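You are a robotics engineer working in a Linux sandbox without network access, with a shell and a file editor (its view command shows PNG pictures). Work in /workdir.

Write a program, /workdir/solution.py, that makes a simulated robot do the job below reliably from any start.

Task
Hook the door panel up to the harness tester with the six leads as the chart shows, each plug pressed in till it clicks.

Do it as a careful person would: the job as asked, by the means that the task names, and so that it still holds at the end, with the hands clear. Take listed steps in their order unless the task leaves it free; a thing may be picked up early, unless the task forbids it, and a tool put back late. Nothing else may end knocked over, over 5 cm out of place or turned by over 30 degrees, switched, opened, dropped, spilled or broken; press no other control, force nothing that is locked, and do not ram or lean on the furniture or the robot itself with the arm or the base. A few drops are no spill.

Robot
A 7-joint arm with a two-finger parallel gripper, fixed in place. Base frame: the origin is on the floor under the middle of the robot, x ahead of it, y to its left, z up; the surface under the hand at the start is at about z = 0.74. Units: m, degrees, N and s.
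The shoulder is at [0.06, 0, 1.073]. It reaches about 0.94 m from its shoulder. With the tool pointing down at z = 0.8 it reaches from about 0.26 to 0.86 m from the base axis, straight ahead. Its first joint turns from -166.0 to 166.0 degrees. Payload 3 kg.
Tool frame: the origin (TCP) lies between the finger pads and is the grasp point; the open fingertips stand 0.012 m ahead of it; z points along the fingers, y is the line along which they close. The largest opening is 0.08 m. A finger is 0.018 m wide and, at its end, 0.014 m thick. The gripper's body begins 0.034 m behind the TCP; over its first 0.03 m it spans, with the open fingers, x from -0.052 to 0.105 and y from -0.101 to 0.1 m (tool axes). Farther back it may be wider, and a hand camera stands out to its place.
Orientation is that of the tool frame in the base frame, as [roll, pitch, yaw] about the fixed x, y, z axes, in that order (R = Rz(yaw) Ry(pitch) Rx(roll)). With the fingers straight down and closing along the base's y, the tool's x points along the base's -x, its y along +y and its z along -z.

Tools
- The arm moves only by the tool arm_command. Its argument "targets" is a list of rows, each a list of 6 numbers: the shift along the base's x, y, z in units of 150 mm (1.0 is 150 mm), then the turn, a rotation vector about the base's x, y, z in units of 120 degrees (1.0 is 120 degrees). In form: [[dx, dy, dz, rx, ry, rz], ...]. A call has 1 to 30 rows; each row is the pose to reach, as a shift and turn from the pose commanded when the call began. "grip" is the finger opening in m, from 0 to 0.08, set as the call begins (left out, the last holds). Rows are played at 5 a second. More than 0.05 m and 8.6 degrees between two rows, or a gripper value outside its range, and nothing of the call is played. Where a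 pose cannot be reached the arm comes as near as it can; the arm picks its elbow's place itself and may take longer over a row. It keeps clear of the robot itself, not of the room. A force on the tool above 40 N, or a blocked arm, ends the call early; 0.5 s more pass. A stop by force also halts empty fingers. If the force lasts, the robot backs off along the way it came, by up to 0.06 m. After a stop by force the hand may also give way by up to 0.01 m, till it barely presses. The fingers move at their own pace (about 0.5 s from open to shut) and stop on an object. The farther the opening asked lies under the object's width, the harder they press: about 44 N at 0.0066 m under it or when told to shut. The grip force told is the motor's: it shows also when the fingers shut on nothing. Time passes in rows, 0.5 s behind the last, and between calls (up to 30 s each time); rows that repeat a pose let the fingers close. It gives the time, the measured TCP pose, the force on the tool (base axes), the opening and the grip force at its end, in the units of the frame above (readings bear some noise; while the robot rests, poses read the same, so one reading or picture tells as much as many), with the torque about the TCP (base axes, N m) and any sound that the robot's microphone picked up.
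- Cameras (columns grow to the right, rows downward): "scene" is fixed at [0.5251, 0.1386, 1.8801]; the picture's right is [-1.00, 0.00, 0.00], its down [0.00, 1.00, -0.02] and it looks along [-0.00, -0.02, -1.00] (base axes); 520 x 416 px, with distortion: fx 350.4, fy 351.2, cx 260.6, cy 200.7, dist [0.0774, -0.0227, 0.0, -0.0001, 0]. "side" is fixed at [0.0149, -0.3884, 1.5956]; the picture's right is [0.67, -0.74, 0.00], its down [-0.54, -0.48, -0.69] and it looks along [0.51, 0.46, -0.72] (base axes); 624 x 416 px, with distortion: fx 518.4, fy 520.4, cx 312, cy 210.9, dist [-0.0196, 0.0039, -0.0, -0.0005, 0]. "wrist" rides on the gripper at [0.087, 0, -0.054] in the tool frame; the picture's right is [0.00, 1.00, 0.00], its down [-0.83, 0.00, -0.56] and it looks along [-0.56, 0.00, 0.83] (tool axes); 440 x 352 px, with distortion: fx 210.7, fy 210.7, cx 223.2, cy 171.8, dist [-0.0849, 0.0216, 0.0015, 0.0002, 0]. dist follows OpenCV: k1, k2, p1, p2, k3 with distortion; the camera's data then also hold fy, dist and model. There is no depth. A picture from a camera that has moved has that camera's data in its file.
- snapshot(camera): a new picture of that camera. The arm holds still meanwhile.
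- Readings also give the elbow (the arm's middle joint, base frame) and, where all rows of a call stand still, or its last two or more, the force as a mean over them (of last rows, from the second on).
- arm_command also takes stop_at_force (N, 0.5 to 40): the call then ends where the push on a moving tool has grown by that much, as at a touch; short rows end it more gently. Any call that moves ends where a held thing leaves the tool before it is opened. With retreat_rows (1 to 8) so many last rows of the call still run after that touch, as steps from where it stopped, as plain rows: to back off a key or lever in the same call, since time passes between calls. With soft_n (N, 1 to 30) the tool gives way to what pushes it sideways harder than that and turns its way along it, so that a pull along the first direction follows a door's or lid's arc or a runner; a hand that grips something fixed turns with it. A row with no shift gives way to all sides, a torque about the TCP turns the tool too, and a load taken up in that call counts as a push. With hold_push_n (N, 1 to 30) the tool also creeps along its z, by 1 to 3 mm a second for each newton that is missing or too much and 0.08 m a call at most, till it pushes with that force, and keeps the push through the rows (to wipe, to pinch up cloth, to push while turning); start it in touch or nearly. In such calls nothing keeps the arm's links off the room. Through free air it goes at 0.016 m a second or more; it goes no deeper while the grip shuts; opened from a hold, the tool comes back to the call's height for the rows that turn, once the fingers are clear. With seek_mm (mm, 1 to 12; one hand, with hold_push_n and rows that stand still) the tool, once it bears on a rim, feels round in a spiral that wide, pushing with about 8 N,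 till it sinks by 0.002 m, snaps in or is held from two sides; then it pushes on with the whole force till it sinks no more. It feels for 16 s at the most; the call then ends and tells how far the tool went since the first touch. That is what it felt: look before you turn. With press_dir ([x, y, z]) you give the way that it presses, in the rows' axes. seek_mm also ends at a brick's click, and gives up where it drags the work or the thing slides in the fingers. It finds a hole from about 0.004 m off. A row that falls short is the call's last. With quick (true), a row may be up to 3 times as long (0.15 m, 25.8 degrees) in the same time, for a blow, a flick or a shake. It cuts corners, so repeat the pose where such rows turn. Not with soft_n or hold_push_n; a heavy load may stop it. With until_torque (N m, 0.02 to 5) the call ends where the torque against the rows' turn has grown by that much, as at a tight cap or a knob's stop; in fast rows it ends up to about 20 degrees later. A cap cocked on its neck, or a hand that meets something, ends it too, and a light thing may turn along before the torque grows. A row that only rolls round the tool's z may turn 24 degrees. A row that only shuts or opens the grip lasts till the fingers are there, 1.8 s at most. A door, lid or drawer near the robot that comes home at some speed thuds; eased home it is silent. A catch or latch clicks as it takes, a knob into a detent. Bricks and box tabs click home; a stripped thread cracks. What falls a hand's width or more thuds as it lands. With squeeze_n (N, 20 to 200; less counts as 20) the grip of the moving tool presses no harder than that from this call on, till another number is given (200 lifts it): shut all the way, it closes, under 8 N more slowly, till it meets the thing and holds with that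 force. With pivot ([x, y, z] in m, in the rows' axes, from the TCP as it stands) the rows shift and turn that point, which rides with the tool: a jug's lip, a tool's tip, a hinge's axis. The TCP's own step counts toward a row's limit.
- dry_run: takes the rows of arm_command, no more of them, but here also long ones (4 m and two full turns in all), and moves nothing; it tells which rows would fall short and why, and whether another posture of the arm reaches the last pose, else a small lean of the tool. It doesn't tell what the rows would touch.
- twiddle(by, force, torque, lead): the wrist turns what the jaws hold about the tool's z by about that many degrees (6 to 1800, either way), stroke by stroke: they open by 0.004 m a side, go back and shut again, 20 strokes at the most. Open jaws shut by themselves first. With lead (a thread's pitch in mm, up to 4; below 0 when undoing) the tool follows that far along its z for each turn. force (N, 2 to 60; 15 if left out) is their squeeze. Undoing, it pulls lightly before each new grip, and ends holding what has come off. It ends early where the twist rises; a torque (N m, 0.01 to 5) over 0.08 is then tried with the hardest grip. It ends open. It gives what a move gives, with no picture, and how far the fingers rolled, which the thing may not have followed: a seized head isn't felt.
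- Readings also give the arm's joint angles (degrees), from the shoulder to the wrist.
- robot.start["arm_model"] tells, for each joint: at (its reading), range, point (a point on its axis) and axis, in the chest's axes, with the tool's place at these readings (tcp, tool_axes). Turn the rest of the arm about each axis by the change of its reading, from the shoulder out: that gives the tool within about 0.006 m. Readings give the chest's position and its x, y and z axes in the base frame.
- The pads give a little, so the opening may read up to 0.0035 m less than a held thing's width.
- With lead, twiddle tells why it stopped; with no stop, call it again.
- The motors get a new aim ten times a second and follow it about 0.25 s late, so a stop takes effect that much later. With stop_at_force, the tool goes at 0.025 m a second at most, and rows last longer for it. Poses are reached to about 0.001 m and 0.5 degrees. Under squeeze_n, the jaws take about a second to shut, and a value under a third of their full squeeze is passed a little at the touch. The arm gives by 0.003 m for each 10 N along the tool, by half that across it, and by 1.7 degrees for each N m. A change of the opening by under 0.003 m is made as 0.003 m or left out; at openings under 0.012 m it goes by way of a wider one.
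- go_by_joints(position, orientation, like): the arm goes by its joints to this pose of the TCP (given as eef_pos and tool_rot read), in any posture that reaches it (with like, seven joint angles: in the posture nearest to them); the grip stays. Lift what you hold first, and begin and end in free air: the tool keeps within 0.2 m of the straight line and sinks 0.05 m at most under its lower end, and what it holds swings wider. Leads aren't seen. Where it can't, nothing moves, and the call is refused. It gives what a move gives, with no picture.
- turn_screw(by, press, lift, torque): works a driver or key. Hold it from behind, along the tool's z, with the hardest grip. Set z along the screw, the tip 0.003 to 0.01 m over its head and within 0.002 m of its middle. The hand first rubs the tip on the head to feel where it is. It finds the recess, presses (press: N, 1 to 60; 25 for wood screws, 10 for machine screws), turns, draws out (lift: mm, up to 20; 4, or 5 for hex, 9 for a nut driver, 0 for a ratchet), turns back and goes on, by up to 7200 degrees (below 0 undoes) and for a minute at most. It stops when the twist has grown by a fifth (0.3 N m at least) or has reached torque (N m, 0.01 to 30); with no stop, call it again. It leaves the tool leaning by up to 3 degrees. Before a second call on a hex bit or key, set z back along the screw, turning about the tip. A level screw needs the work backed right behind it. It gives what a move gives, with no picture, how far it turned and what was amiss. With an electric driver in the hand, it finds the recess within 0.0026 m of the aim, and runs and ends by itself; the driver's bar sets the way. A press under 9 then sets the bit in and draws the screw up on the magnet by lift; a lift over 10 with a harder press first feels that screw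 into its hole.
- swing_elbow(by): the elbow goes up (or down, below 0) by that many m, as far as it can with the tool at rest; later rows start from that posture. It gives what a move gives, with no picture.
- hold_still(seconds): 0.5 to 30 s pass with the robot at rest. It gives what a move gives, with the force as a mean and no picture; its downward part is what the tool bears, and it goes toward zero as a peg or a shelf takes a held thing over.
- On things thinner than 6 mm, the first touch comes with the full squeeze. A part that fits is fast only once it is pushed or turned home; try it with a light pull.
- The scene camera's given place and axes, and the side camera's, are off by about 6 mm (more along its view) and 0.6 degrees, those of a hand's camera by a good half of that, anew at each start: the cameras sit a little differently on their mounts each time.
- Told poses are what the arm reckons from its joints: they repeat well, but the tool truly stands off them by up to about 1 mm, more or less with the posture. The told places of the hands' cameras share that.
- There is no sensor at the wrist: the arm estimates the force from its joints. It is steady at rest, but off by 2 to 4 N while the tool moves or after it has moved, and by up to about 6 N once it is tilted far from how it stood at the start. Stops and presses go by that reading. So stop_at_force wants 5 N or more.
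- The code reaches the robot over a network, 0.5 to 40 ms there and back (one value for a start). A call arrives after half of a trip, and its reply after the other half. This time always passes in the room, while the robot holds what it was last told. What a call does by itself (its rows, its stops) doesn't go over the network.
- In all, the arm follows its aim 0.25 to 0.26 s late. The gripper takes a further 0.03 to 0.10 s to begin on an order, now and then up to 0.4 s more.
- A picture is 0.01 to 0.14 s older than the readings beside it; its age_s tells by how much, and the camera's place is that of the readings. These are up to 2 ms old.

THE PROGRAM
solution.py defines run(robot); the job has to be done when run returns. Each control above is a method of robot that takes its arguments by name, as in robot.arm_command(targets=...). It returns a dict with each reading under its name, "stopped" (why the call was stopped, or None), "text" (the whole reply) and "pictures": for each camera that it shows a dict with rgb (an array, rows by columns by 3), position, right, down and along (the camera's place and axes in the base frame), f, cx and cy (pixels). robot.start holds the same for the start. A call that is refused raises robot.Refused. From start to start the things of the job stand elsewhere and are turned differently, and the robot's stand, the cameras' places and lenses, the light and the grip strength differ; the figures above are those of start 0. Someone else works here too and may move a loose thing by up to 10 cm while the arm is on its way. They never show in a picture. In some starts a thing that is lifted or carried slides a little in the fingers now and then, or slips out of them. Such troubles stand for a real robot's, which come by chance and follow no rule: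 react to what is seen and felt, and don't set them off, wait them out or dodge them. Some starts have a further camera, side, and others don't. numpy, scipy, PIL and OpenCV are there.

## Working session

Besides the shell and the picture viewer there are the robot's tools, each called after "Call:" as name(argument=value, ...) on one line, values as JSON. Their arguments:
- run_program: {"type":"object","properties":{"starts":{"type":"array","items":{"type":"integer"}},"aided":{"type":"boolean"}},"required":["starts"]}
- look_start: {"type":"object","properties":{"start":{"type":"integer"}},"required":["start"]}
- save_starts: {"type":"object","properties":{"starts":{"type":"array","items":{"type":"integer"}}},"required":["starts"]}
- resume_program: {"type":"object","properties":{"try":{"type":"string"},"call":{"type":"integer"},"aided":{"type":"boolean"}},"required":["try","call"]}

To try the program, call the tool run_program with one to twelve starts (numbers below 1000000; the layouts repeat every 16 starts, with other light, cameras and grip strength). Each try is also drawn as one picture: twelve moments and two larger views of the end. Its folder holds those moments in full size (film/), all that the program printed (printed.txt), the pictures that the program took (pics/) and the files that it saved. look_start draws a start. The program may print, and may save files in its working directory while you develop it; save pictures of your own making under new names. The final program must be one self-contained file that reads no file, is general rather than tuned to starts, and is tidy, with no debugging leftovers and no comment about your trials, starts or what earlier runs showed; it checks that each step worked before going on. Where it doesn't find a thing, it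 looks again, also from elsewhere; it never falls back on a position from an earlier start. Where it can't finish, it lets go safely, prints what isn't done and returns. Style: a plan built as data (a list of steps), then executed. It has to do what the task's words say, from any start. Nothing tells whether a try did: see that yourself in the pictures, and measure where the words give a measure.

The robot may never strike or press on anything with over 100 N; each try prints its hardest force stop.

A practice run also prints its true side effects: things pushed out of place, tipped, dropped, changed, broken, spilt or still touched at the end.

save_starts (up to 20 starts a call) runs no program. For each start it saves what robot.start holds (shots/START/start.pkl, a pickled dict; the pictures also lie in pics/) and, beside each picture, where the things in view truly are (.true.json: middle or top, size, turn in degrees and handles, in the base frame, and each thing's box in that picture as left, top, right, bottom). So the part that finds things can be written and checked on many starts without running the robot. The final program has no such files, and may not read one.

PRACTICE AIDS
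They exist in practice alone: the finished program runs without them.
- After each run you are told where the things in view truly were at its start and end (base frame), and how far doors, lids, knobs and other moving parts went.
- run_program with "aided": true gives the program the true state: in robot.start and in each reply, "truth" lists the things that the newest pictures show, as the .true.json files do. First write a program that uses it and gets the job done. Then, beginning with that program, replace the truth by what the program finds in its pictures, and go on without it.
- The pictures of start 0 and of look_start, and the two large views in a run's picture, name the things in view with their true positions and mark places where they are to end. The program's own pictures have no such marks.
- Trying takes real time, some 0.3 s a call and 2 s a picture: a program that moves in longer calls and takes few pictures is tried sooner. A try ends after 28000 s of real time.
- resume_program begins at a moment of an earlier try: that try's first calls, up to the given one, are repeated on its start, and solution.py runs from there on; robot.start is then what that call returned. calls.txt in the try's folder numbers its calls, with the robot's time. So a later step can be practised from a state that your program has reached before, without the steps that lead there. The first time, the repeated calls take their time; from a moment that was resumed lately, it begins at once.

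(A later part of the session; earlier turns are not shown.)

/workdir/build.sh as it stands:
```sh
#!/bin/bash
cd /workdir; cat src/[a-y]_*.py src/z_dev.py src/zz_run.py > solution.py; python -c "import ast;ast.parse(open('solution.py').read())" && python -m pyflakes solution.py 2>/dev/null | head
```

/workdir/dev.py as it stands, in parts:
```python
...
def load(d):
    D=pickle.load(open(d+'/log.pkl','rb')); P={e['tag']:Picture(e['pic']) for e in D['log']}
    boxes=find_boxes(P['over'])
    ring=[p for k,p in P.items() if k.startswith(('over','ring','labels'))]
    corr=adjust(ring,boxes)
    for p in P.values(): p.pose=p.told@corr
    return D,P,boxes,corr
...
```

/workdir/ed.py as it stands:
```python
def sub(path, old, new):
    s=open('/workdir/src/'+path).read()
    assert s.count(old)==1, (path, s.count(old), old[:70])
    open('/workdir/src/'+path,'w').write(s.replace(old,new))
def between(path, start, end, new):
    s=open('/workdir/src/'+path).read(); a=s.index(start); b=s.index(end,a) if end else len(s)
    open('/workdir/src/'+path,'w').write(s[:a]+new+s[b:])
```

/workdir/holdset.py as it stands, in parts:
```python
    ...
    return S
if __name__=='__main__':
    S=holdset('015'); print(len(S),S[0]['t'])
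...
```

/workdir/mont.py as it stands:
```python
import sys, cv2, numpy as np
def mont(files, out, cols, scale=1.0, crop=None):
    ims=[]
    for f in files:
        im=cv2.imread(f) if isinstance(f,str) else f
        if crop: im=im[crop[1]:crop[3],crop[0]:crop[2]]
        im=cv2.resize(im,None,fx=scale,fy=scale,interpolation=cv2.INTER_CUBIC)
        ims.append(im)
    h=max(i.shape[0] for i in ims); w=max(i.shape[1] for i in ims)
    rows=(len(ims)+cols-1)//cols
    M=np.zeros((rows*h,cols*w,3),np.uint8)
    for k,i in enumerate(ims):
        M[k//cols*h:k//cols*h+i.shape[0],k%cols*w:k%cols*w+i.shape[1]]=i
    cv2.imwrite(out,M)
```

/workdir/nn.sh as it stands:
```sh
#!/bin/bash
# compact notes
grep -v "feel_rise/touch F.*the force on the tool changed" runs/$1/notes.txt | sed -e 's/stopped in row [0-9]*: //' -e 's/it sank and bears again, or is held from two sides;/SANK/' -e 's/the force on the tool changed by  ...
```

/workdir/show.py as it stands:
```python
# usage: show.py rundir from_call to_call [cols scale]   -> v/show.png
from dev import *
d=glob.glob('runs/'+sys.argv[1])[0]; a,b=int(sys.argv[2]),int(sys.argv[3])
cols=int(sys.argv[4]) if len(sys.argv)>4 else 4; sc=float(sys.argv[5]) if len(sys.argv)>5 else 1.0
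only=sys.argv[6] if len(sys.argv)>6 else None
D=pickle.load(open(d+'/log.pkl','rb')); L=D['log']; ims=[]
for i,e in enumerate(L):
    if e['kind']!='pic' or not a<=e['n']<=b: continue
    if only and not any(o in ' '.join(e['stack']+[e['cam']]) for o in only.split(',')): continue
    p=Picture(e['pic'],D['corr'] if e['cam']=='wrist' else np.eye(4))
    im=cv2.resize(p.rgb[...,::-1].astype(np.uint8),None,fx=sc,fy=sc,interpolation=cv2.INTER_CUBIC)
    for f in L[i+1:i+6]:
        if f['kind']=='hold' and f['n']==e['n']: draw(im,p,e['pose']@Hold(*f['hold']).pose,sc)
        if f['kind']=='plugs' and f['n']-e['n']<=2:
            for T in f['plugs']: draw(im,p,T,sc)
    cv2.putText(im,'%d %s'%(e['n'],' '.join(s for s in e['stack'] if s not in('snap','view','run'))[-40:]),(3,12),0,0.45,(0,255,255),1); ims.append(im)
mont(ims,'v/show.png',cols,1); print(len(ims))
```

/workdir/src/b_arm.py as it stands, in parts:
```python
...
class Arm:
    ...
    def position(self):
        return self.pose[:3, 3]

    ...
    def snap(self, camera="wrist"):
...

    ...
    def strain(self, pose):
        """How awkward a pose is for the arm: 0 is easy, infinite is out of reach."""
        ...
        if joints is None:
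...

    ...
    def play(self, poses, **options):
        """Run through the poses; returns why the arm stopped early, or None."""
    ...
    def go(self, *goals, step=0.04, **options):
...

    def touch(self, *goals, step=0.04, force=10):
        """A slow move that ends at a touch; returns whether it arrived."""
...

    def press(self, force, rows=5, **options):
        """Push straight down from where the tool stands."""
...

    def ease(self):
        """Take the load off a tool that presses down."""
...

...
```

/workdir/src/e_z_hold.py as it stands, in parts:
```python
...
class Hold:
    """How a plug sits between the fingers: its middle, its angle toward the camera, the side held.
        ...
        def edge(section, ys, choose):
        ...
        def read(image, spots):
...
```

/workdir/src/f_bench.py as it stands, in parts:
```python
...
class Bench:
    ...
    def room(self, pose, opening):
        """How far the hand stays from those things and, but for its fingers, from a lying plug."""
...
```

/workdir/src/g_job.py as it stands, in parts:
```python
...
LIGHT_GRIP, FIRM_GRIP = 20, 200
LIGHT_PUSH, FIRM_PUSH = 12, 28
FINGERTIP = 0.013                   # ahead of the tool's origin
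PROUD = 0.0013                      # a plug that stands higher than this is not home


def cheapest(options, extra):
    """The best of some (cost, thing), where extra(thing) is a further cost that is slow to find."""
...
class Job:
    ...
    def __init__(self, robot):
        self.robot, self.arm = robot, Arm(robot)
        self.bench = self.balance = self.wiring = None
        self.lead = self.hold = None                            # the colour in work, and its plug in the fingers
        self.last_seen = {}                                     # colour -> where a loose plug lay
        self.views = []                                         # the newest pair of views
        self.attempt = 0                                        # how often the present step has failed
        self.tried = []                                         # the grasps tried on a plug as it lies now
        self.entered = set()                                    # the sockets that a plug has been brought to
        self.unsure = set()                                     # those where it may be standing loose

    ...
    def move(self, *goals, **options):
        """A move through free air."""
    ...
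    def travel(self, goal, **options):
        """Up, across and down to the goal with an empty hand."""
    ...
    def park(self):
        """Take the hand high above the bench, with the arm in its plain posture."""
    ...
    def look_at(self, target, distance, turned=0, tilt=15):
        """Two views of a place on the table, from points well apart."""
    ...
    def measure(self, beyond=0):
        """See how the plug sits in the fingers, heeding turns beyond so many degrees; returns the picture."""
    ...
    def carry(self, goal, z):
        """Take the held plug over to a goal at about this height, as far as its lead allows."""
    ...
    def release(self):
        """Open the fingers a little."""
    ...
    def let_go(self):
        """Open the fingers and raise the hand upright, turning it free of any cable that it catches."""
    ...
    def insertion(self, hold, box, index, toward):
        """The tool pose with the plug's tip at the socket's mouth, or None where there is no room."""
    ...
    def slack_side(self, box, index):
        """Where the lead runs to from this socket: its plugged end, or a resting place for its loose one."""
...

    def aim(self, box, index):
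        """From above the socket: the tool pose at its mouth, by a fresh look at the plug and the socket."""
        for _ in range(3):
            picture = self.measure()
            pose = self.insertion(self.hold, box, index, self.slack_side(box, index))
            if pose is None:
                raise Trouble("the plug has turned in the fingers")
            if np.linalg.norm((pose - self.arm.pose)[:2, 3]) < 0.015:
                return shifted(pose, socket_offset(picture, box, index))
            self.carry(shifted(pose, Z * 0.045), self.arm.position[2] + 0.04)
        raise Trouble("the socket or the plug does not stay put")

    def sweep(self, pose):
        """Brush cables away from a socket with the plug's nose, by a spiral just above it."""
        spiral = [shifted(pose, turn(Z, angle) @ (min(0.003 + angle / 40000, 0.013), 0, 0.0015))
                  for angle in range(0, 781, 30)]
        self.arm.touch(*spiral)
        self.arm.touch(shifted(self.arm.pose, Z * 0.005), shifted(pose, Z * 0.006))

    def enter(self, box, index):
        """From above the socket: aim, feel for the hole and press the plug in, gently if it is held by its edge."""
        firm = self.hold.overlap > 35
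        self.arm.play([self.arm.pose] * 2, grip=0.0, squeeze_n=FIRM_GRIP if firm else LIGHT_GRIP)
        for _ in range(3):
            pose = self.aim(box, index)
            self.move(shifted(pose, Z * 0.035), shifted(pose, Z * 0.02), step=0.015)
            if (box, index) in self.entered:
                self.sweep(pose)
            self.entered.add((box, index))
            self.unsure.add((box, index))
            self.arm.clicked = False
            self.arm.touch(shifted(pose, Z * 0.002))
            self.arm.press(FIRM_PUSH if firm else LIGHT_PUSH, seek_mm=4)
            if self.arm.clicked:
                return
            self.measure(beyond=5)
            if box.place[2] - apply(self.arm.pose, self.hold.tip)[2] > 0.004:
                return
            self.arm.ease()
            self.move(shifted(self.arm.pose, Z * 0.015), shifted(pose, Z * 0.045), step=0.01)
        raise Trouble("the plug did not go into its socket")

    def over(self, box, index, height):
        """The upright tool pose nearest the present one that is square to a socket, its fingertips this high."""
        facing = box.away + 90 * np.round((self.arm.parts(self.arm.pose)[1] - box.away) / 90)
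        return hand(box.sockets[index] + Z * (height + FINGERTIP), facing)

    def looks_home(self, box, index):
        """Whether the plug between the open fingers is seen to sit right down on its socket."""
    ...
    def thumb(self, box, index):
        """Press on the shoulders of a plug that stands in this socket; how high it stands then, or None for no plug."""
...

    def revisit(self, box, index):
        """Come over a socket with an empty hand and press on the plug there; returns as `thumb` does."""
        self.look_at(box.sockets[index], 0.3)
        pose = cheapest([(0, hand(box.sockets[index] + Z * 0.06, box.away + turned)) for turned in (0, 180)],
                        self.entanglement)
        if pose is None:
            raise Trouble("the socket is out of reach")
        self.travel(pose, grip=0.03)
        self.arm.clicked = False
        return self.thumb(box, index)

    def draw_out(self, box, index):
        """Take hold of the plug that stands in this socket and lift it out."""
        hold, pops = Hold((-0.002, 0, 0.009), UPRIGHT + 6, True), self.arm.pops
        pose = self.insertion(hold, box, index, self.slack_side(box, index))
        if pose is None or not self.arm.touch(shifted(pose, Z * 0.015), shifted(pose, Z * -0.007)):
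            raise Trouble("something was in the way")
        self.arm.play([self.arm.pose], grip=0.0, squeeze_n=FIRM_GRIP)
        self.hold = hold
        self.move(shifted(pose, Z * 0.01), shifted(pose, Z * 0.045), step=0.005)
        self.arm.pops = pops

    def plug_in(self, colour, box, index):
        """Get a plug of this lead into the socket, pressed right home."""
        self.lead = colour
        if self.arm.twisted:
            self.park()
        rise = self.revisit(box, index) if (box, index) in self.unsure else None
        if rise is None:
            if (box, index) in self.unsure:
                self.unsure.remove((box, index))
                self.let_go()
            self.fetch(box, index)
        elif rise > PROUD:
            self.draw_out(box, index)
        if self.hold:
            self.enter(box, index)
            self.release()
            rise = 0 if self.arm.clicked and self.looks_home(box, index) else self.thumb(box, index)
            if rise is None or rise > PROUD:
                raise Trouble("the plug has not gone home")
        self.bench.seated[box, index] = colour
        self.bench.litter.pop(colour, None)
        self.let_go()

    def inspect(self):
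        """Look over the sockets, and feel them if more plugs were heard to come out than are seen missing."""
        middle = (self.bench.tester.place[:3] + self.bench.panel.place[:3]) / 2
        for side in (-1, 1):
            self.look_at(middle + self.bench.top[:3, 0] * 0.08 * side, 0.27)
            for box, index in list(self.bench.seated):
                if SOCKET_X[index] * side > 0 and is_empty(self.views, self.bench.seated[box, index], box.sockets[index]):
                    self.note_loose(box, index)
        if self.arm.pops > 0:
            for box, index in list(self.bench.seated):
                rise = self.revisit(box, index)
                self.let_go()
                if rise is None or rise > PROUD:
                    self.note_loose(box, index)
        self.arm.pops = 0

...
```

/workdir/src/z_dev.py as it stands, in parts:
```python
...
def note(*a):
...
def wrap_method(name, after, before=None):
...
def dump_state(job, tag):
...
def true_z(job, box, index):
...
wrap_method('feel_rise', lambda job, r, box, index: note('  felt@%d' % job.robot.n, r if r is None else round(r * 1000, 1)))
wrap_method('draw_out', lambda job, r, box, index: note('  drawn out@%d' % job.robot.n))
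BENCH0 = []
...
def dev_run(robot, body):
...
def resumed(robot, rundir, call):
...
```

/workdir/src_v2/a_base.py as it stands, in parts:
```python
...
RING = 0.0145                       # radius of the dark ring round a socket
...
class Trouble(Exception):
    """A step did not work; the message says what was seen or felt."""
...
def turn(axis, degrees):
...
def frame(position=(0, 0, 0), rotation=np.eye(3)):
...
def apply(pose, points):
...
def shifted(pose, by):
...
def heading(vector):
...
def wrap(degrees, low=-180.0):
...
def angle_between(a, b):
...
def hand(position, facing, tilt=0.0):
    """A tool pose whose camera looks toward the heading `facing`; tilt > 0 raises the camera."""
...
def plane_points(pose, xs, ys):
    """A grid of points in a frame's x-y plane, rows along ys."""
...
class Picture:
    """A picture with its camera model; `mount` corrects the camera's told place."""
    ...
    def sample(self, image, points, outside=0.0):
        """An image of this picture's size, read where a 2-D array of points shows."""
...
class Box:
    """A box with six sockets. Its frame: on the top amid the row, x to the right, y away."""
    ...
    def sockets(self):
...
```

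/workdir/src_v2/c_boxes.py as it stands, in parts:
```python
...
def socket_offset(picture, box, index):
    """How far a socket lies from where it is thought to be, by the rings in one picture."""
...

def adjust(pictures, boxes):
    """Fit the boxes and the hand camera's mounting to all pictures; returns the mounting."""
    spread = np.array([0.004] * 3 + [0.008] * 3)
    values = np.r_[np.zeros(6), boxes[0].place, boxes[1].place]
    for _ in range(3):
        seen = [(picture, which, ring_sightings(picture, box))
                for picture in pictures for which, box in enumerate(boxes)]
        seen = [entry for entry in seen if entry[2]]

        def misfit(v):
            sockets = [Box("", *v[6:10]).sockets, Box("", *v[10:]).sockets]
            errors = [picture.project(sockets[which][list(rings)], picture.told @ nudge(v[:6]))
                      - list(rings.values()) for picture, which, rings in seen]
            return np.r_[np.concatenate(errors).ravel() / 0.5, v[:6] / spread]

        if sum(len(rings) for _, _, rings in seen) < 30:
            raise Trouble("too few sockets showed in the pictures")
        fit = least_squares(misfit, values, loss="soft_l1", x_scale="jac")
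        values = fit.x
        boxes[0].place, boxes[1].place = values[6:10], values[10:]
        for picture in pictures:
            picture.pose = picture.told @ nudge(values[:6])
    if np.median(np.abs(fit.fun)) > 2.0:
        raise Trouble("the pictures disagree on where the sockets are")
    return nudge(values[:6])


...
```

View /workdir/v/show.png

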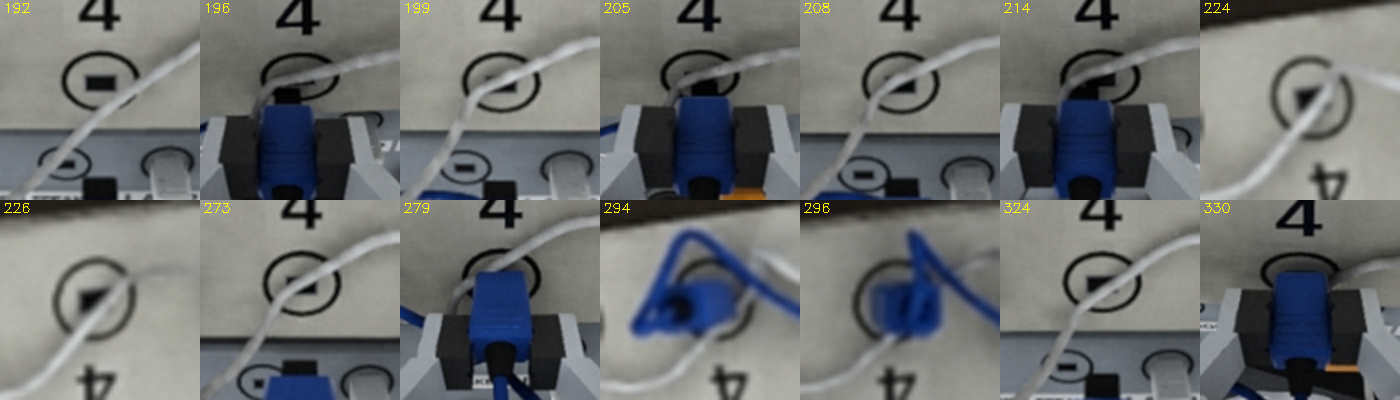

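```bash
cd /workdir && cat > src/zz_run.py <<'E'
def exp(robot):
    job = resumed(robot, '023_start22', 192); arm = job.arm
    D = pickle.load(open('/workdir/runs/023_start22/log.pkl', 'rb'))
    h = [e for e in D['log'] if e['kind'] == 'hold' and e['n'] <= 192][-1]
    job.lead, job.hold = 'blue', Hold(*h['hold'])
    box, index = job.bench.tester, 3
    pose = job.aim(box, index)
    def at(x, y, z): return shifted(pose, box.pose[:3, :3] @ np.array((x, y, z)) / 1000)
    for (x0, y0), (x1, y1) in (((0, 16), (0, -22)), ((0, 16), (0, -42)), ((0, -20), (0, 22)), ((0, -20), (0, 45))):
        job.move(at(x0, y0, 20), step=0.015)
        note('land', arm.touch(at(x0, y0, 1.2), force=5), np.round((arm.position - pose[:3, 3]) * 1000, 1))
        job.snap()
        note('push', arm.touch(at(x1, y1, 1.2), force=6))
        job.snap()
        arm.touch(at(0, 0, 1.2), force=6); job.snap()
        job.move(at(0, 0, 45), step=0.015); job.snap()
        pose = job.aim(box, index)
def run(robot): dev_run(robot, exp)
E
./build.sh
```

```text
(no output)
```

Call:
resume_program(try="023_start22", call=192, aided=true)

```text
start 22: the program ran to its end; ended at 464 s after 42 calls; force stops 0; side effects: hk blue lead b is still touched; picture: runs/024_start22/film.png
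truly, at the start (base frame, m): red lead middle [0.045, 0.597, 0.744]; red plug middle [0.054, 0.485, 0.748], turned -73.0 degrees; red plug middle [0.098, 0.497, 0.748], turned -73.0 degrees; green lead middle [0.065, 0.584, 0.745]; green plug middle [0.162, 0.523, 0.747], turned -167.0 degrees; green plug middle [0.172, 0.564, 0.747], turned -57.0 degrees; white lead middle [0.318, 0.695, 0.743]; white plug middle [0.4, 0.619, 0.747], turned -106.0 degrees; white plug middle [0.422, 0.653, 0.747], turned 9.0 degrees; yellow lead middle [0.476, -0.031, 0.743]; yellow plug middle [0.434, 0.073, 0.747], turned -41.0 degrees; yellow plug middle [0.473, 0.081, 0.747], turned 15.0 degrees; orange lead middle [0.604, 0.092, 0.743]; orange plug middle [0.501, 0.136, 0.747], turned -13.0 degrees; orange plug middle [0.523, 0.169, 0.747], turned -71.0 degrees; blue lead middle [0.681, 0.154, 0.743]
truly, at the end (base frame, m): red lead middle [0.045, 0.597, 0.744]; red plug middle [0.054, 0.485, 0.748], turned -73.0 degrees; red plug middle [0.098, 0.497, 0.748], turned -73.0 degrees; green lead middle [0.064, 0.584, 0.745]; green plug middle [0.162, 0.523, 0.747], turned -158.0 degrees; green plug middle [0.171, 0.565, 0.747], turned -50.0 degrees; white lead middle [0.447, 0.336, 0.823]; white plug middle [0.399, 0.408, 0.809], turned 46.0 degrees; white plug middle [0.409, 0.286, 0.783], turned 49.0 degrees; yellow lead middle [0.476, -0.031, 0.743]; yellow plug middle [0.434, 0.073, 0.747], turned -41.0 degrees; yellow plug middle [0.473, 0.081, 0.747], turned 15.0 degrees; orange lead middle [0.604, 0.092, 0.743]; orange plug middle [0.501, 0.136, 0.747], turned -13.0 degrees; orange plug middle [0.523, 0.169, 0.747], turned -71.0 degrees; blue lead middle [0.383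, 0.374, 0.857]
```

```bash
cd /workdir; ./nn.sh 024_start22; python show.py 024_start22 190 240 6 0.72 | tail -1
```

```text
keys ['stopped','text','clock','eef_pos','tool_rot','contact_force','torque','opening','finger_force','joint angles','elbow','ches
 hold@193 [-7.8,-0.1,11.7] 8 w1 ov93 guess [-8.0,12.0] 8 match 0.33 used 
land True [11.2 11.8 1.2]
push True
 hold@203 [-7.7,0.0,12.0] 7 w1 ov94 guess [-8.0,12.0] 8 match 0.32 used 
land True [10.8 11.5 1.2]
push True
 hold@213 [-7.7,0.0,12.3] 7 w1 ov92 guess [-8.0,12.0] 7 match 0.32 used 
land True [-13.4 -14.9 0.7]
push True
 hold@223 [-7.7,0.1,12.2] 8 w1 ov92 guess [-8.0,12.0] 7 match 0.30 used 
land True [-13.6 -14.1 1.8]
push True
 hold@233 [-7.7,0.1,12.0] 8 w1 ov92 guess [-8.0,12.0] 8 match 0.30 used 
END seated 3 t 462 cpu 7
22
```

View /workdir/v/show.png

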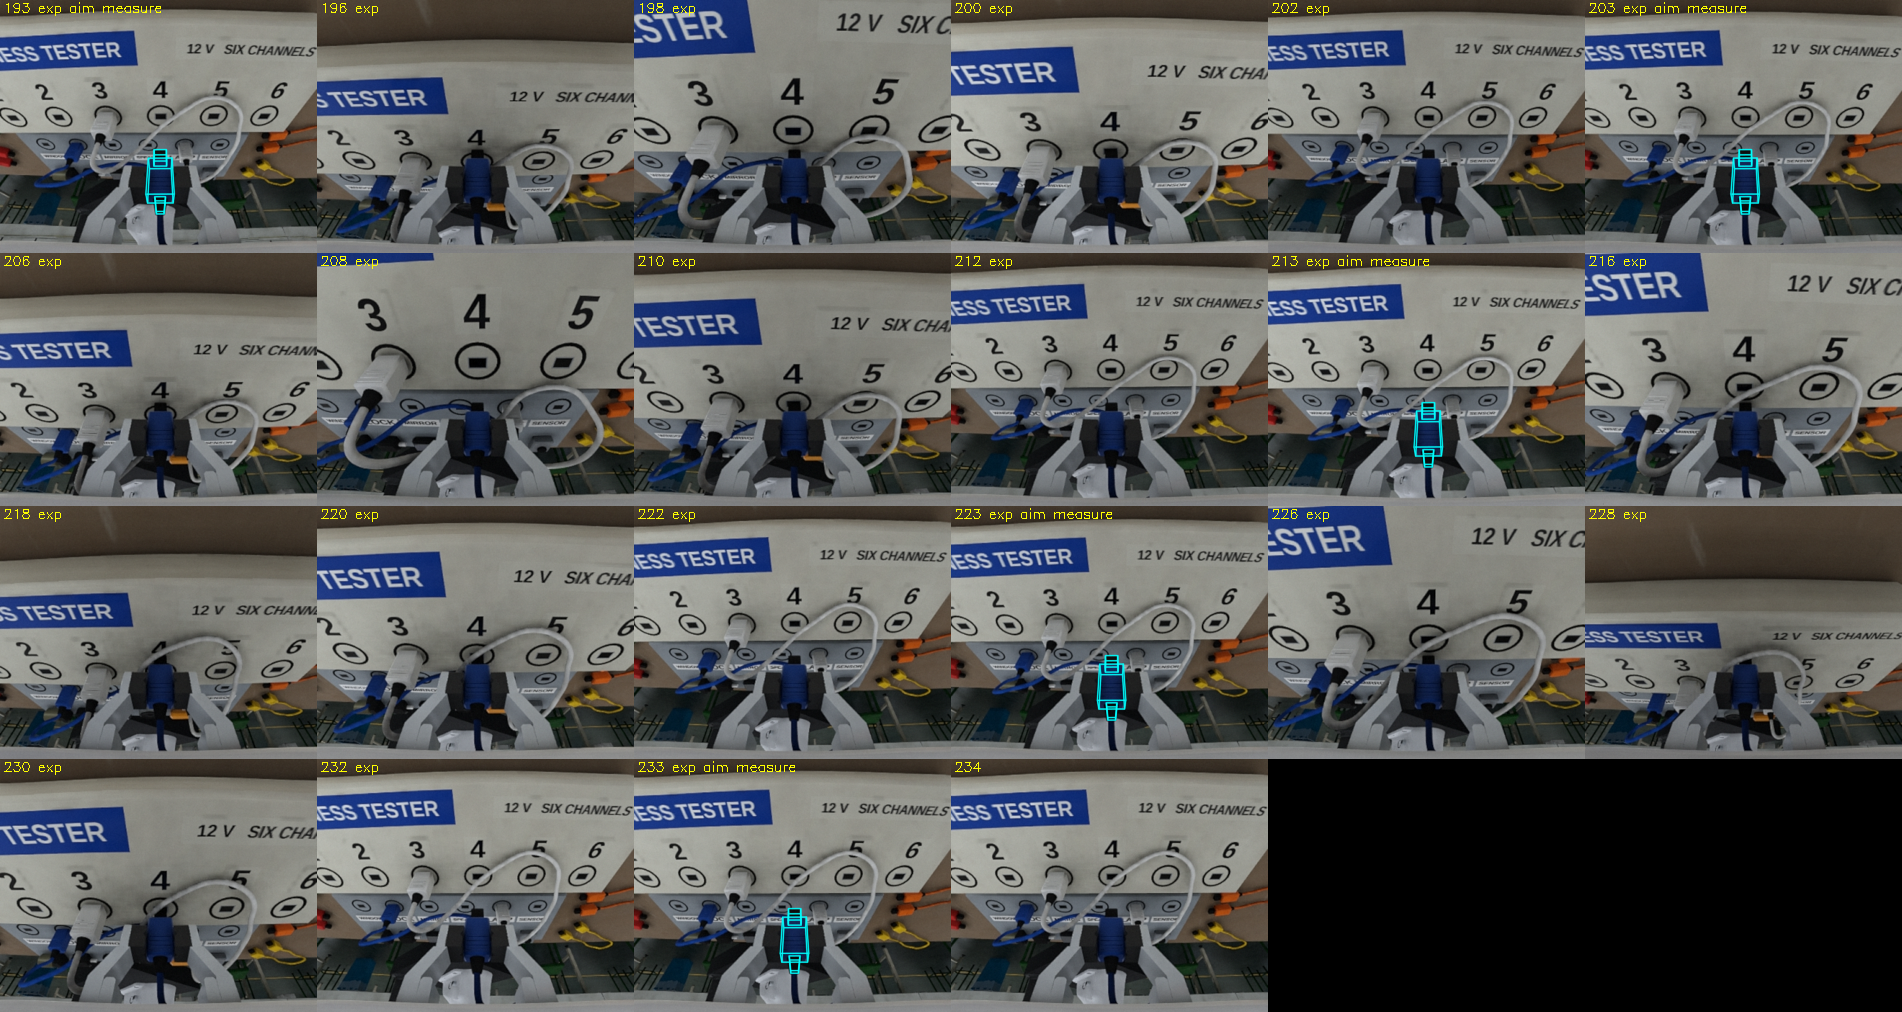

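```bash
cd /workdir && cat > t_ring.py <<'E'
from dev import *
def ring_crops(run, want):
    D=pickle.load(open('runs/'+run+'/log.pkl','rb')); L=D['log']; out=[]; cur=None; seen=set()
    for i,e in enumerate(L):
        if e['kind']=='state': cur=e
        if e['kind']=='pic' and cur and want in e['stack']:
            if cur['tag'] in seen: continue
            nxt=[f for f in L[i+1:i+4] if f['kind']=='move']
            if want=='aim' and nxt and 'carry' in nxt[0]['stack']: continue
            seen.add(cur['tag'])
            b=Box(cur['tag'][1],*cur['places'][cur['tag'][1]=='panel']); p=Picture(e['pic'],D['corr']); k=cur['tag'][2]
            c=b.sockets[k]+socket_offset(p,b,k); o=np.arange(-55,56)*0.0004
            f=heading(-e['pose'][:3,0]); f=b.away+180*np.round((f+180-b.away)/180)
            im=p.sample(p.rgb,plane_points(frame(c,turn(Z,f-90)),o,-o))[...,::-1].astype(np.uint8).copy()
            cv2.putText(im,run[-2:]+cur['tag'][0][0]+cur['tag'][1][0].upper()+str(k+1),(1,10),0,0.35,(0,255,255),1); out.append(im)
    return out
if __name__=='__main__':
    ims=[]
    for r in sys.argv[2:]:
        c=ring_crops(r,sys.argv[1]); ims+=c+[np.zeros((111,111,3),np.uint8)]*(12-len(c))
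    mont(ims,'v/show.png',12,1)
E
python t_ring.py aim 022_start16 022_start19 023_start21 023_start22 017_start16 017_start17 017_start18 017_start19 017_start20 017_start23 017_start24 017_start25
```

```text
(no output)
```

View /workdir/v/show.png

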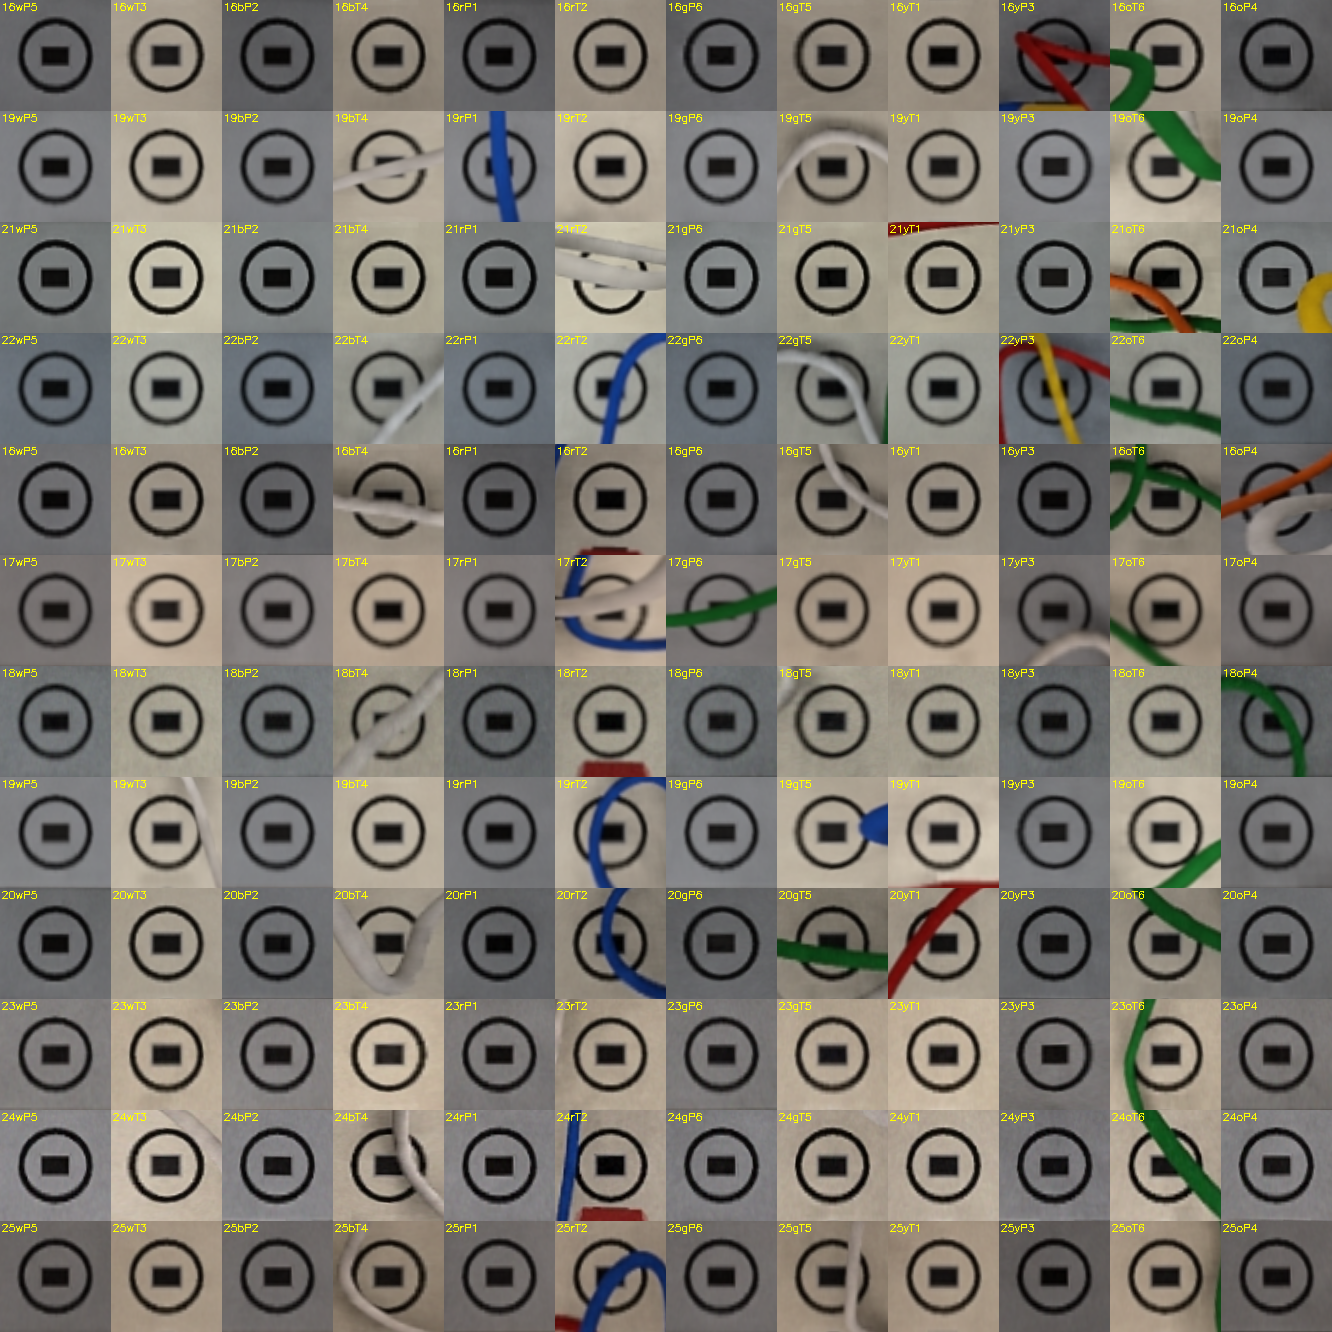

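```bash
cd /workdir && cp -r src src_v3 && cat > /tmp/e1.py <<'E'
from ed import *
sub('c_boxes.py','''def adjust(pictures, boxes):''','''def cable_side(picture, socket):
    """The level direction from a socket to the cables that cross its ring, or None where the ring is whole."""
    angles = np.arange(0, 360, 5)
    ways = np.array([turn(Z, angle)[:, 0] for angle in angles])
    spokes = picture.sample(picture.rgb, socket + ways[:, None] * np.linspace(RING - 0.004, RING + 0.0025, 14)[:, None])
    bright = spokes.max(2)
    ring, top = bright[:, 3:-3].min(1), bright.max(1)
    depth = 1 - ring / (np.minimum(bright[:, :4].max(1), bright[:, -4:].max(1)) + 1)
    tinted = ((bright - spokes.min(2)) / (bright + 15))[:, 5:-5].mean(1) > 0.42
    crossed = angles[(depth < 0.4 * np.median(depth)) | tinted]
    if not len(crossed):
        return None
    return -ways[np.abs(wrap(angles[:, None] - crossed)).min(1).argmax()]


def adjust(pictures, boxes):''')
sub('c_boxes.py','ring, top = bright[:, 3:-3].min(1), bright.max(1)','ring = bright[:, 3:-3].min(1)')
E
python /tmp/e1.py && python - <<'E'
import re
s=open('/workdir/t_ring.py').read()
s=s.replace("            cv2.putText(im,run","""            w=cable_side(p,c)
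            if w is not None:
                w=turn(Z,90-f)@w; cv2.arrowedLine(im,(int(55-45*w[0]),int(55+45*w[1])),(55,55),(255,0,255),1,cv2.LINE_AA)
            cv2.putText(im,run""")
open('/workdir/t_ring.py','w').write(s)
E
python t_ring.py aim 022_start16 022_start19 023_start21 023_start22 017_start16 017_start17 017_start18 017_start19 017_start20 017_start23 017_start24 017_start25
```

```text
(no output)
```

View /workdir/v/show.png

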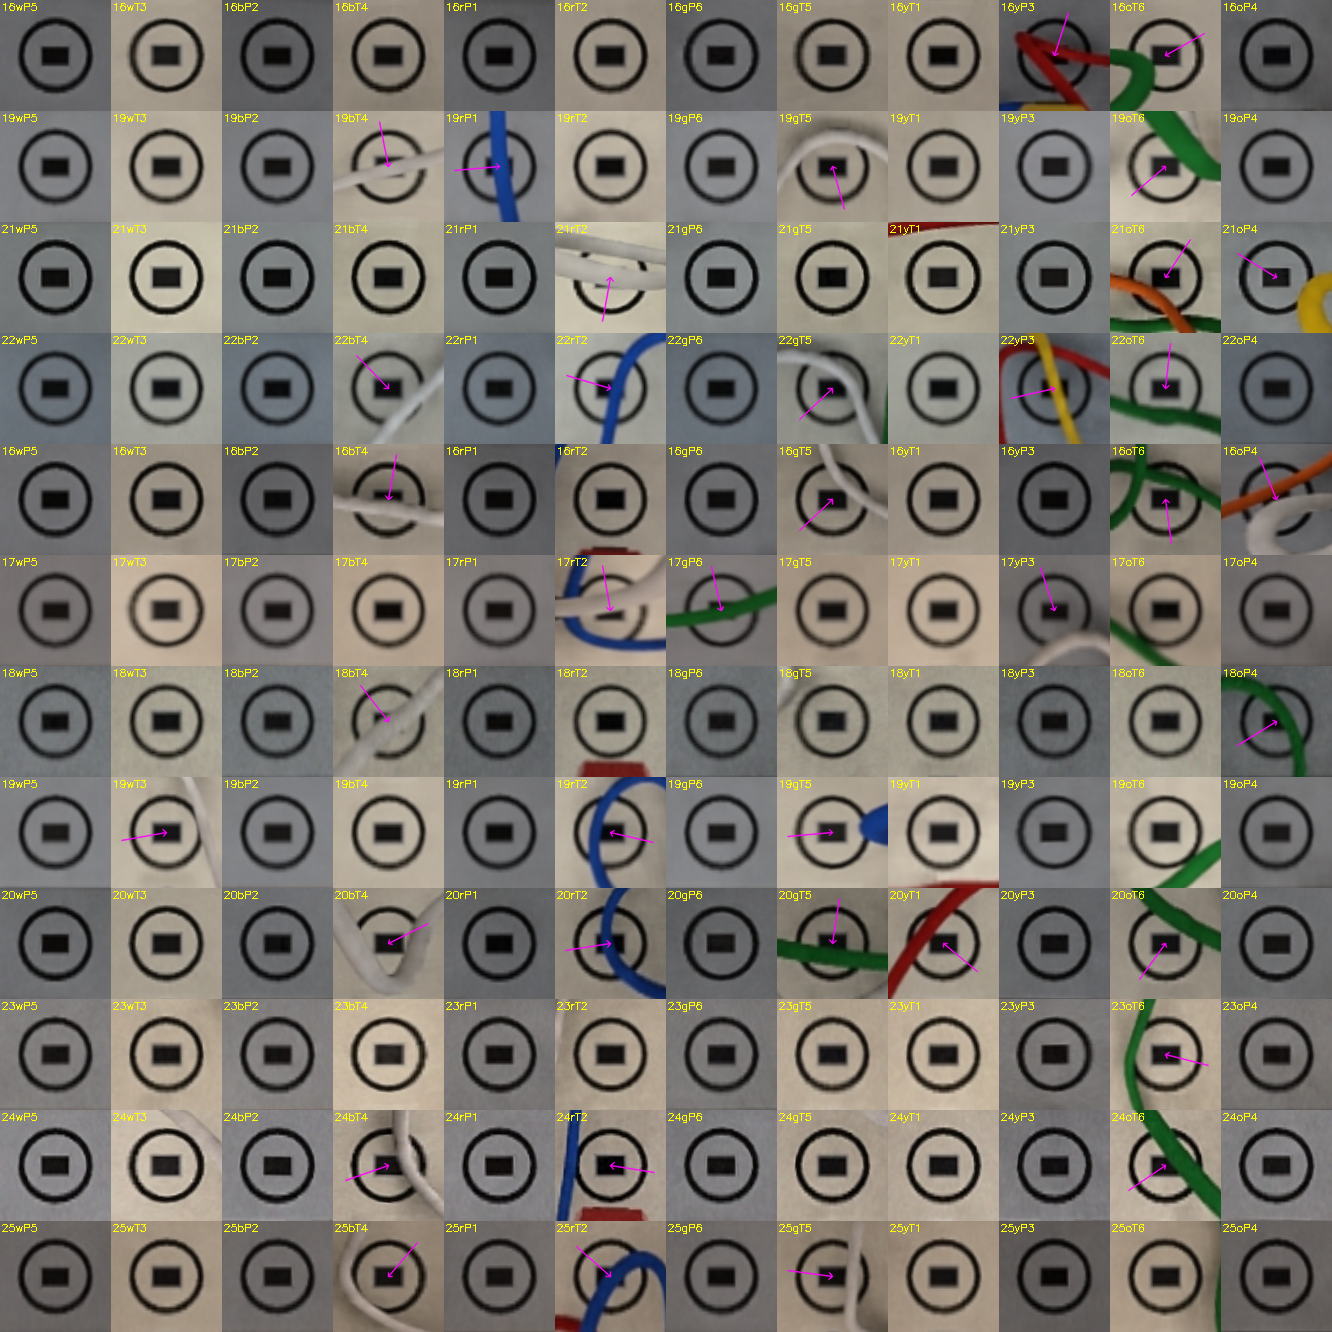

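```bash
cd /workdir && cat > /tmp/e2.py <<'E'
from ed import *
between('g_job.py','    def aim(self, box, index):','    def over(self, box, index, height):','''    def aim(self, box, index):
        """From above the socket: the tool pose at its mouth, and the side on which a cable lies across it, if any."""
        for _ in range(3):
            picture = self.measure()
            pose = self.insertion(self.hold, box, index, self.slack_side(box, index))
            if pose is None:
                raise Trouble("the plug has turned in the fingers")
            if np.linalg.norm((pose - self.arm.pose)[:2, 3]) < 0.015:
                offset = socket_offset(picture, box, index)
                return shifted(pose, offset), cable_side(picture, box.sockets[index] + offset)
            self.carry(shifted(pose, Z * 0.045), self.arm.position[2] + 0.04)
        raise Trouble("the socket or the plug does not stay put")

    def enter(self, box, index):
        """From above the socket: feel for the hole and press the plug in, gently if it is held by its edge.
        A cable in the way is pushed aside with the plug; returns the side on which it then lies."""
        firm = self.hold.overlap > 35
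        self.arm.play([self.arm.pose] * 2, grip=0.0, squeeze_n=FIRM_GRIP if firm else LIGHT_GRIP)
        self.entries[box, index] += 1
        for again in range(3):
            pose, cable = self.aim(box, index)
            if again:
                cable = turn(Z, 110 * again) @ (box.pose[:3, 1] if cable is None else cable)
            start = shifted(pose, Z * 0.0012 - (0 if cable is None else cable * 0.016))
            self.move(shifted(start, Z * 0.034), shifted(start, Z * 0.019), step=0.015)
            self.unsure.add((box, index))
            self.arm.clicked = False
            self.arm.touch(start)
            if cable is not None:
                self.arm.touch(shifted(pose, Z * 0.0012))
            self.arm.press(FIRM_PUSH if firm else LIGHT_PUSH, seek_mm=4)
            if self.arm.clicked:
                return cable
            self.measure(beyond=5)
            if box.place[2] - apply(self.arm.pose, self.hold.tip)[2] > 0.004:
                return cable
            self.arm.ease()
            self.arm.go(shifted(self.arm.pose, Z * 0.015), step=0.01)
            self.move(shifted(pose, Z * 0.045), step=0.015)
        raise Trouble("the plug did not go into its socket")

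''')
between('g_job.py','    def revisit(self, box, index):','    def draw_out(self','''    def comb(self, box, index, way):
        """Draw the fingertips past the plug in this socket, to drag out a cable caught under it on that side."""
        middle, strokes = self.over(box, index, 0.0012), []
        for swing, sign in itertools.product(range(-40, 41, 10), (1, -1)):
            pose = middle @ frame(rotation=turn(Z, swing))
            ahead = pose[:3, 0] * sign
            strokes.append((angle_between(ahead, way) + abs(swing) / 2,
                            [shifted(pose, ahead * -0.027), shifted(pose, ahead * 0.009)]))
        stroke = cheapest(strokes, lambda poses: 30 * self.arm.strain(poses[0])
                          if min(self.bench.room(pose, COMB) for pose in poses) > 0.001 else np.inf)
        if stroke:
            self.arm.play([self.arm.pose], grip=COMB)
            self.arm.touch(shifted(stroke[0], Z * 0.015), stroke[0], force=8)
            self.arm.touch(stroke[1], force=15)
            self.arm.touch(shifted(middle, Z * 0.015), force=15)

    def seat(self, box, index, cable):
        """Let go of a plug that has entered this socket and see it right home; returns as `thumb` does."""
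        self.release()
        rise = 0 if self.arm.clicked and self.looks_home(box, index) else self.thumb(box, index)
        sides = [turn(Z, box.away + angle)[:, 0] for angle in (45, -135, -45, 135)]
        for side in [cable] * (cable is not None) + sides:
            if rise is None or rise > THICKEST or rise < PROUD and side is not cable:
                break
            self.comb(box, index, side)
            rise = self.thumb(box, index)
        return rise

    def revisit(self, box, index):
        """Come over a socket with an empty hand and press on the plug there; returns as `thumb` does."""
        self.look_at(box.sockets[index], 0.3)
        pose = cheapest([(0, hand(box.sockets[index] + Z * 0.06, box.away + turned)) for turned in (0, 180)],
                        self.entanglement)
        if pose is None:
            raise Trouble("the socket is out of reach")
        self.travel(pose, grip=0.03)
        return self.thumb(box, index)

''')
between('g_job.py','    def plug_in(self, colour, box, index):','    def inspect(self):','''    def is_home(self, box, index, rise):
        """Whether a plug that stands this high is in. Once it has been in several times, its click will do."""
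        return rise is not None and rise < (THICKEST if self.arm.clicked and self.entries[box, index] > 2 else PROUD)

    def plug_in(self, colour, box, index):
        """Get a plug of this lead into the socket, pressed right home."""
        self.lead, rise = colour, None
        self.arm.clicked &= self.attempt > 0
        if self.arm.twisted:
            self.park()
        if (box, index) in self.unsure:
            rise = self.revisit(box, index)
            if rise is None:
                self.unsure.remove((box, index))
                self.let_go()
        if not self.is_home(box, index, rise):
            (self.fetch if rise is None else self.draw_out)(box, index)
            if not self.is_home(box, index, self.seat(box, index, self.enter(box, index))):
                raise Trouble("the plug has not gone home")
        self.bench.seated[box, index] = colour
        self.bench.litter.pop(colour, None)
        self.let_go()

''')
sub('g_job.py','''        self.entered = set()                                    # the sockets that a plug has been brought to
        self.unsure = set()                                     # those where it may be standing loose''','''        self.entries = collections.Counter()                    # how often a plug has been brought to a socket
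        self.unsure = set()                                     # the sockets where one may be standing loose''')
sub('g_job.py','''PROUD = 0.0013                      # a plug that stands higher than this is not home
''','''PROUD = 0.0013                      # a plug that stands higher than this is not home
THICKEST = 0.0042                   # one that stands on a cable is lower than this
COMB = 0.032                        # the fingers pass a plug at any angle with this opening
''')
sub('g_job.py','''                rise = self.revisit(box, index)
                self.let_go()
                if rise is None or rise > PROUD:
''','''                self.arm.clicked = False
                rise = self.revisit(box, index)
                self.let_go()
                if rise is None or rise > PROUD and not self.arm.clicked and self.entries[box, index] < 3:
''')
sub('z_dev.py',"wrap_method('draw_out',","wrap_method('comb', lambda job, r, box, index, way: (job.snap(), note('  combed@%d' % job.robot.n, 'way %.0f' % wrap(heading(way) - box.away), 'true', true_z(job, box, index))))\nwrap_method('aim', lambda job, r, box, index: r[1] is None or note('  cable@%d' % job.robot.n, '%.0f' % wrap(heading(r[1]) - box.away)))\nwrap_method('draw_out',")
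E
python /tmp/e2.py; cat > src/zz_run.py <<'E'
def exp(robot):
    job = resumed(robot, '023_start22', 192); arm = job.arm
    D = pickle.load(open('/workdir/runs/023_start22/log.pkl', 'rb'))
    h = [e for e in D['log'] if e['kind'] == 'hold' and e['n'] <= 192][-1]
    job.lead, job.hold = 'blue', Hold(*h['hold'])
    box = job.bench.tester
    dump_state(job, ('blue', 'tester', 3))
    for index in (4, 3):
        job.carry(shifted(job.insertion(job.hold, box, index, job.slack_side(box, index)), Z * 0.045), arm.position[2])
        cable = job.enter(box, index); job.snap()
        note('rise', job.seat(box, index, cable)); job.snap()
        job.move(shifted(arm.pose, Z * 0.03)); job.snap()
        if index == 4: job.move(shifted(arm.pose, Z * -0.03)); job.draw_out(box, index)
def run(robot): dev_run(robot, exp)
E
./build.sh
```

```text
(no output)
```

Call:
resume_program(try="023_start22", call=192, aided=true)

```text
start 22: the program ran to its end; ended at 481 s after 44 calls; force stops 0; side effects: none; picture: runs/025_start22/film.png
truly, at the start (base frame, m): red lead middle [0.045, 0.597, 0.744]; red plug middle [0.054, 0.485, 0.748], turned -73.0 degrees; red plug middle [0.098, 0.497, 0.748], turned -73.0 degrees; green lead middle [0.065, 0.584, 0.745]; green plug middle [0.162, 0.523, 0.747], turned -167.0 degrees; green plug middle [0.172, 0.564, 0.747], turned -57.0 degrees; white lead middle [0.318, 0.695, 0.743]; white plug middle [0.4, 0.619, 0.747], turned -106.0 degrees; white plug middle [0.422, 0.653, 0.747], turned 9.0 degrees; yellow lead middle [0.476, -0.031, 0.743]; yellow plug middle [0.434, 0.073, 0.747], turned -41.0 degrees; yellow plug middle [0.473, 0.081, 0.747], turned 15.0 degrees; orange lead middle [0.604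, 0.092, 0.743]; orange plug middle [0.501, 0.136, 0.747], turned -13.0 degrees; orange plug middle [0.523, 0.169, 0.747], turned -71.0 degrees; blue lead middle [0.681, 0.154, 0.743]
truly, at the end (base frame, m): red lead middle [0.045, 0.597, 0.744]; red plug middle [0.054, 0.485, 0.748], turned -73.0 degrees; red plug middle [0.098, 0.497, 0.748], turned -73.0 degrees; green lead middle [0.064, 0.584, 0.745]; green plug middle [0.162, 0.523, 0.747], turned -158.0 degrees; green plug middle [0.171, 0.565, 0.747], turned -50.0 degrees; white lead middle [0.447, 0.327, 0.829]; white plug middle [0.399, 0.408, 0.809], turned 47.0 degrees; white plug middle [0.409, 0.286, 0.783], turned 49.0 degrees; yellow lead middle [0.476, -0.031, 0.743]; yellow plug middle [0.434, 0.073, 0.747], turned -41.0 degrees; yellow plug middle [0.473, 0.081, 0.747], turned 15.0 degrees; orange lead middle [0.604, 0.092, 0.743]; orange plug middle [0.501, 0.136, 0.747], turned -13.0 degrees; orange plug middle [0.523, 0.169, 0.747], turned -71.0 degrees; blue lead middle [0.387, 0.371, 0.83]
```

```bash
cd /workdir; ./nn.sh 025_start22; python show.py 025_start22 190 340 6 0.72 | tail -1
```

```text
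keys ['stopped','text','clock','eef_pos','tool_rot','contact_force','torque','opening','finger_force','joint angles','elbow','ches
 hold@195 [-8.2,0.1,12.1] 8 w1 ov86 guess [-8.0,12.0] 8 match 0.33 used 
 call 198 exp/enter F [1,0,1] SANK snap [0.9,0.5,-8.4]
 looks@201 True match 0.33 rise 0.1 true
rise 0
 call 208 exp/draw_out F [1,-1,-1] pop
 drawn out@208
 hold@211 [-0.2,0.1,11.6] 8 w1 ov173 guess [-2.0,9.0] 10 match 0.33 used 
 cable@211 -136
 call 215 exp/enter F [0,-1,1] SANK snap [0.9,1.1,-8.1]
 looks@218 True match 0.34 rise 0.0 true
 combed@223 way -136 true
 felt@226 2.9
 call 227 exp/seat/thumb F [-5,-8,27] 
 felt@230 0.7
rise 0.0006599571965105744
END seated 3 t 481 cpu 3
12
```

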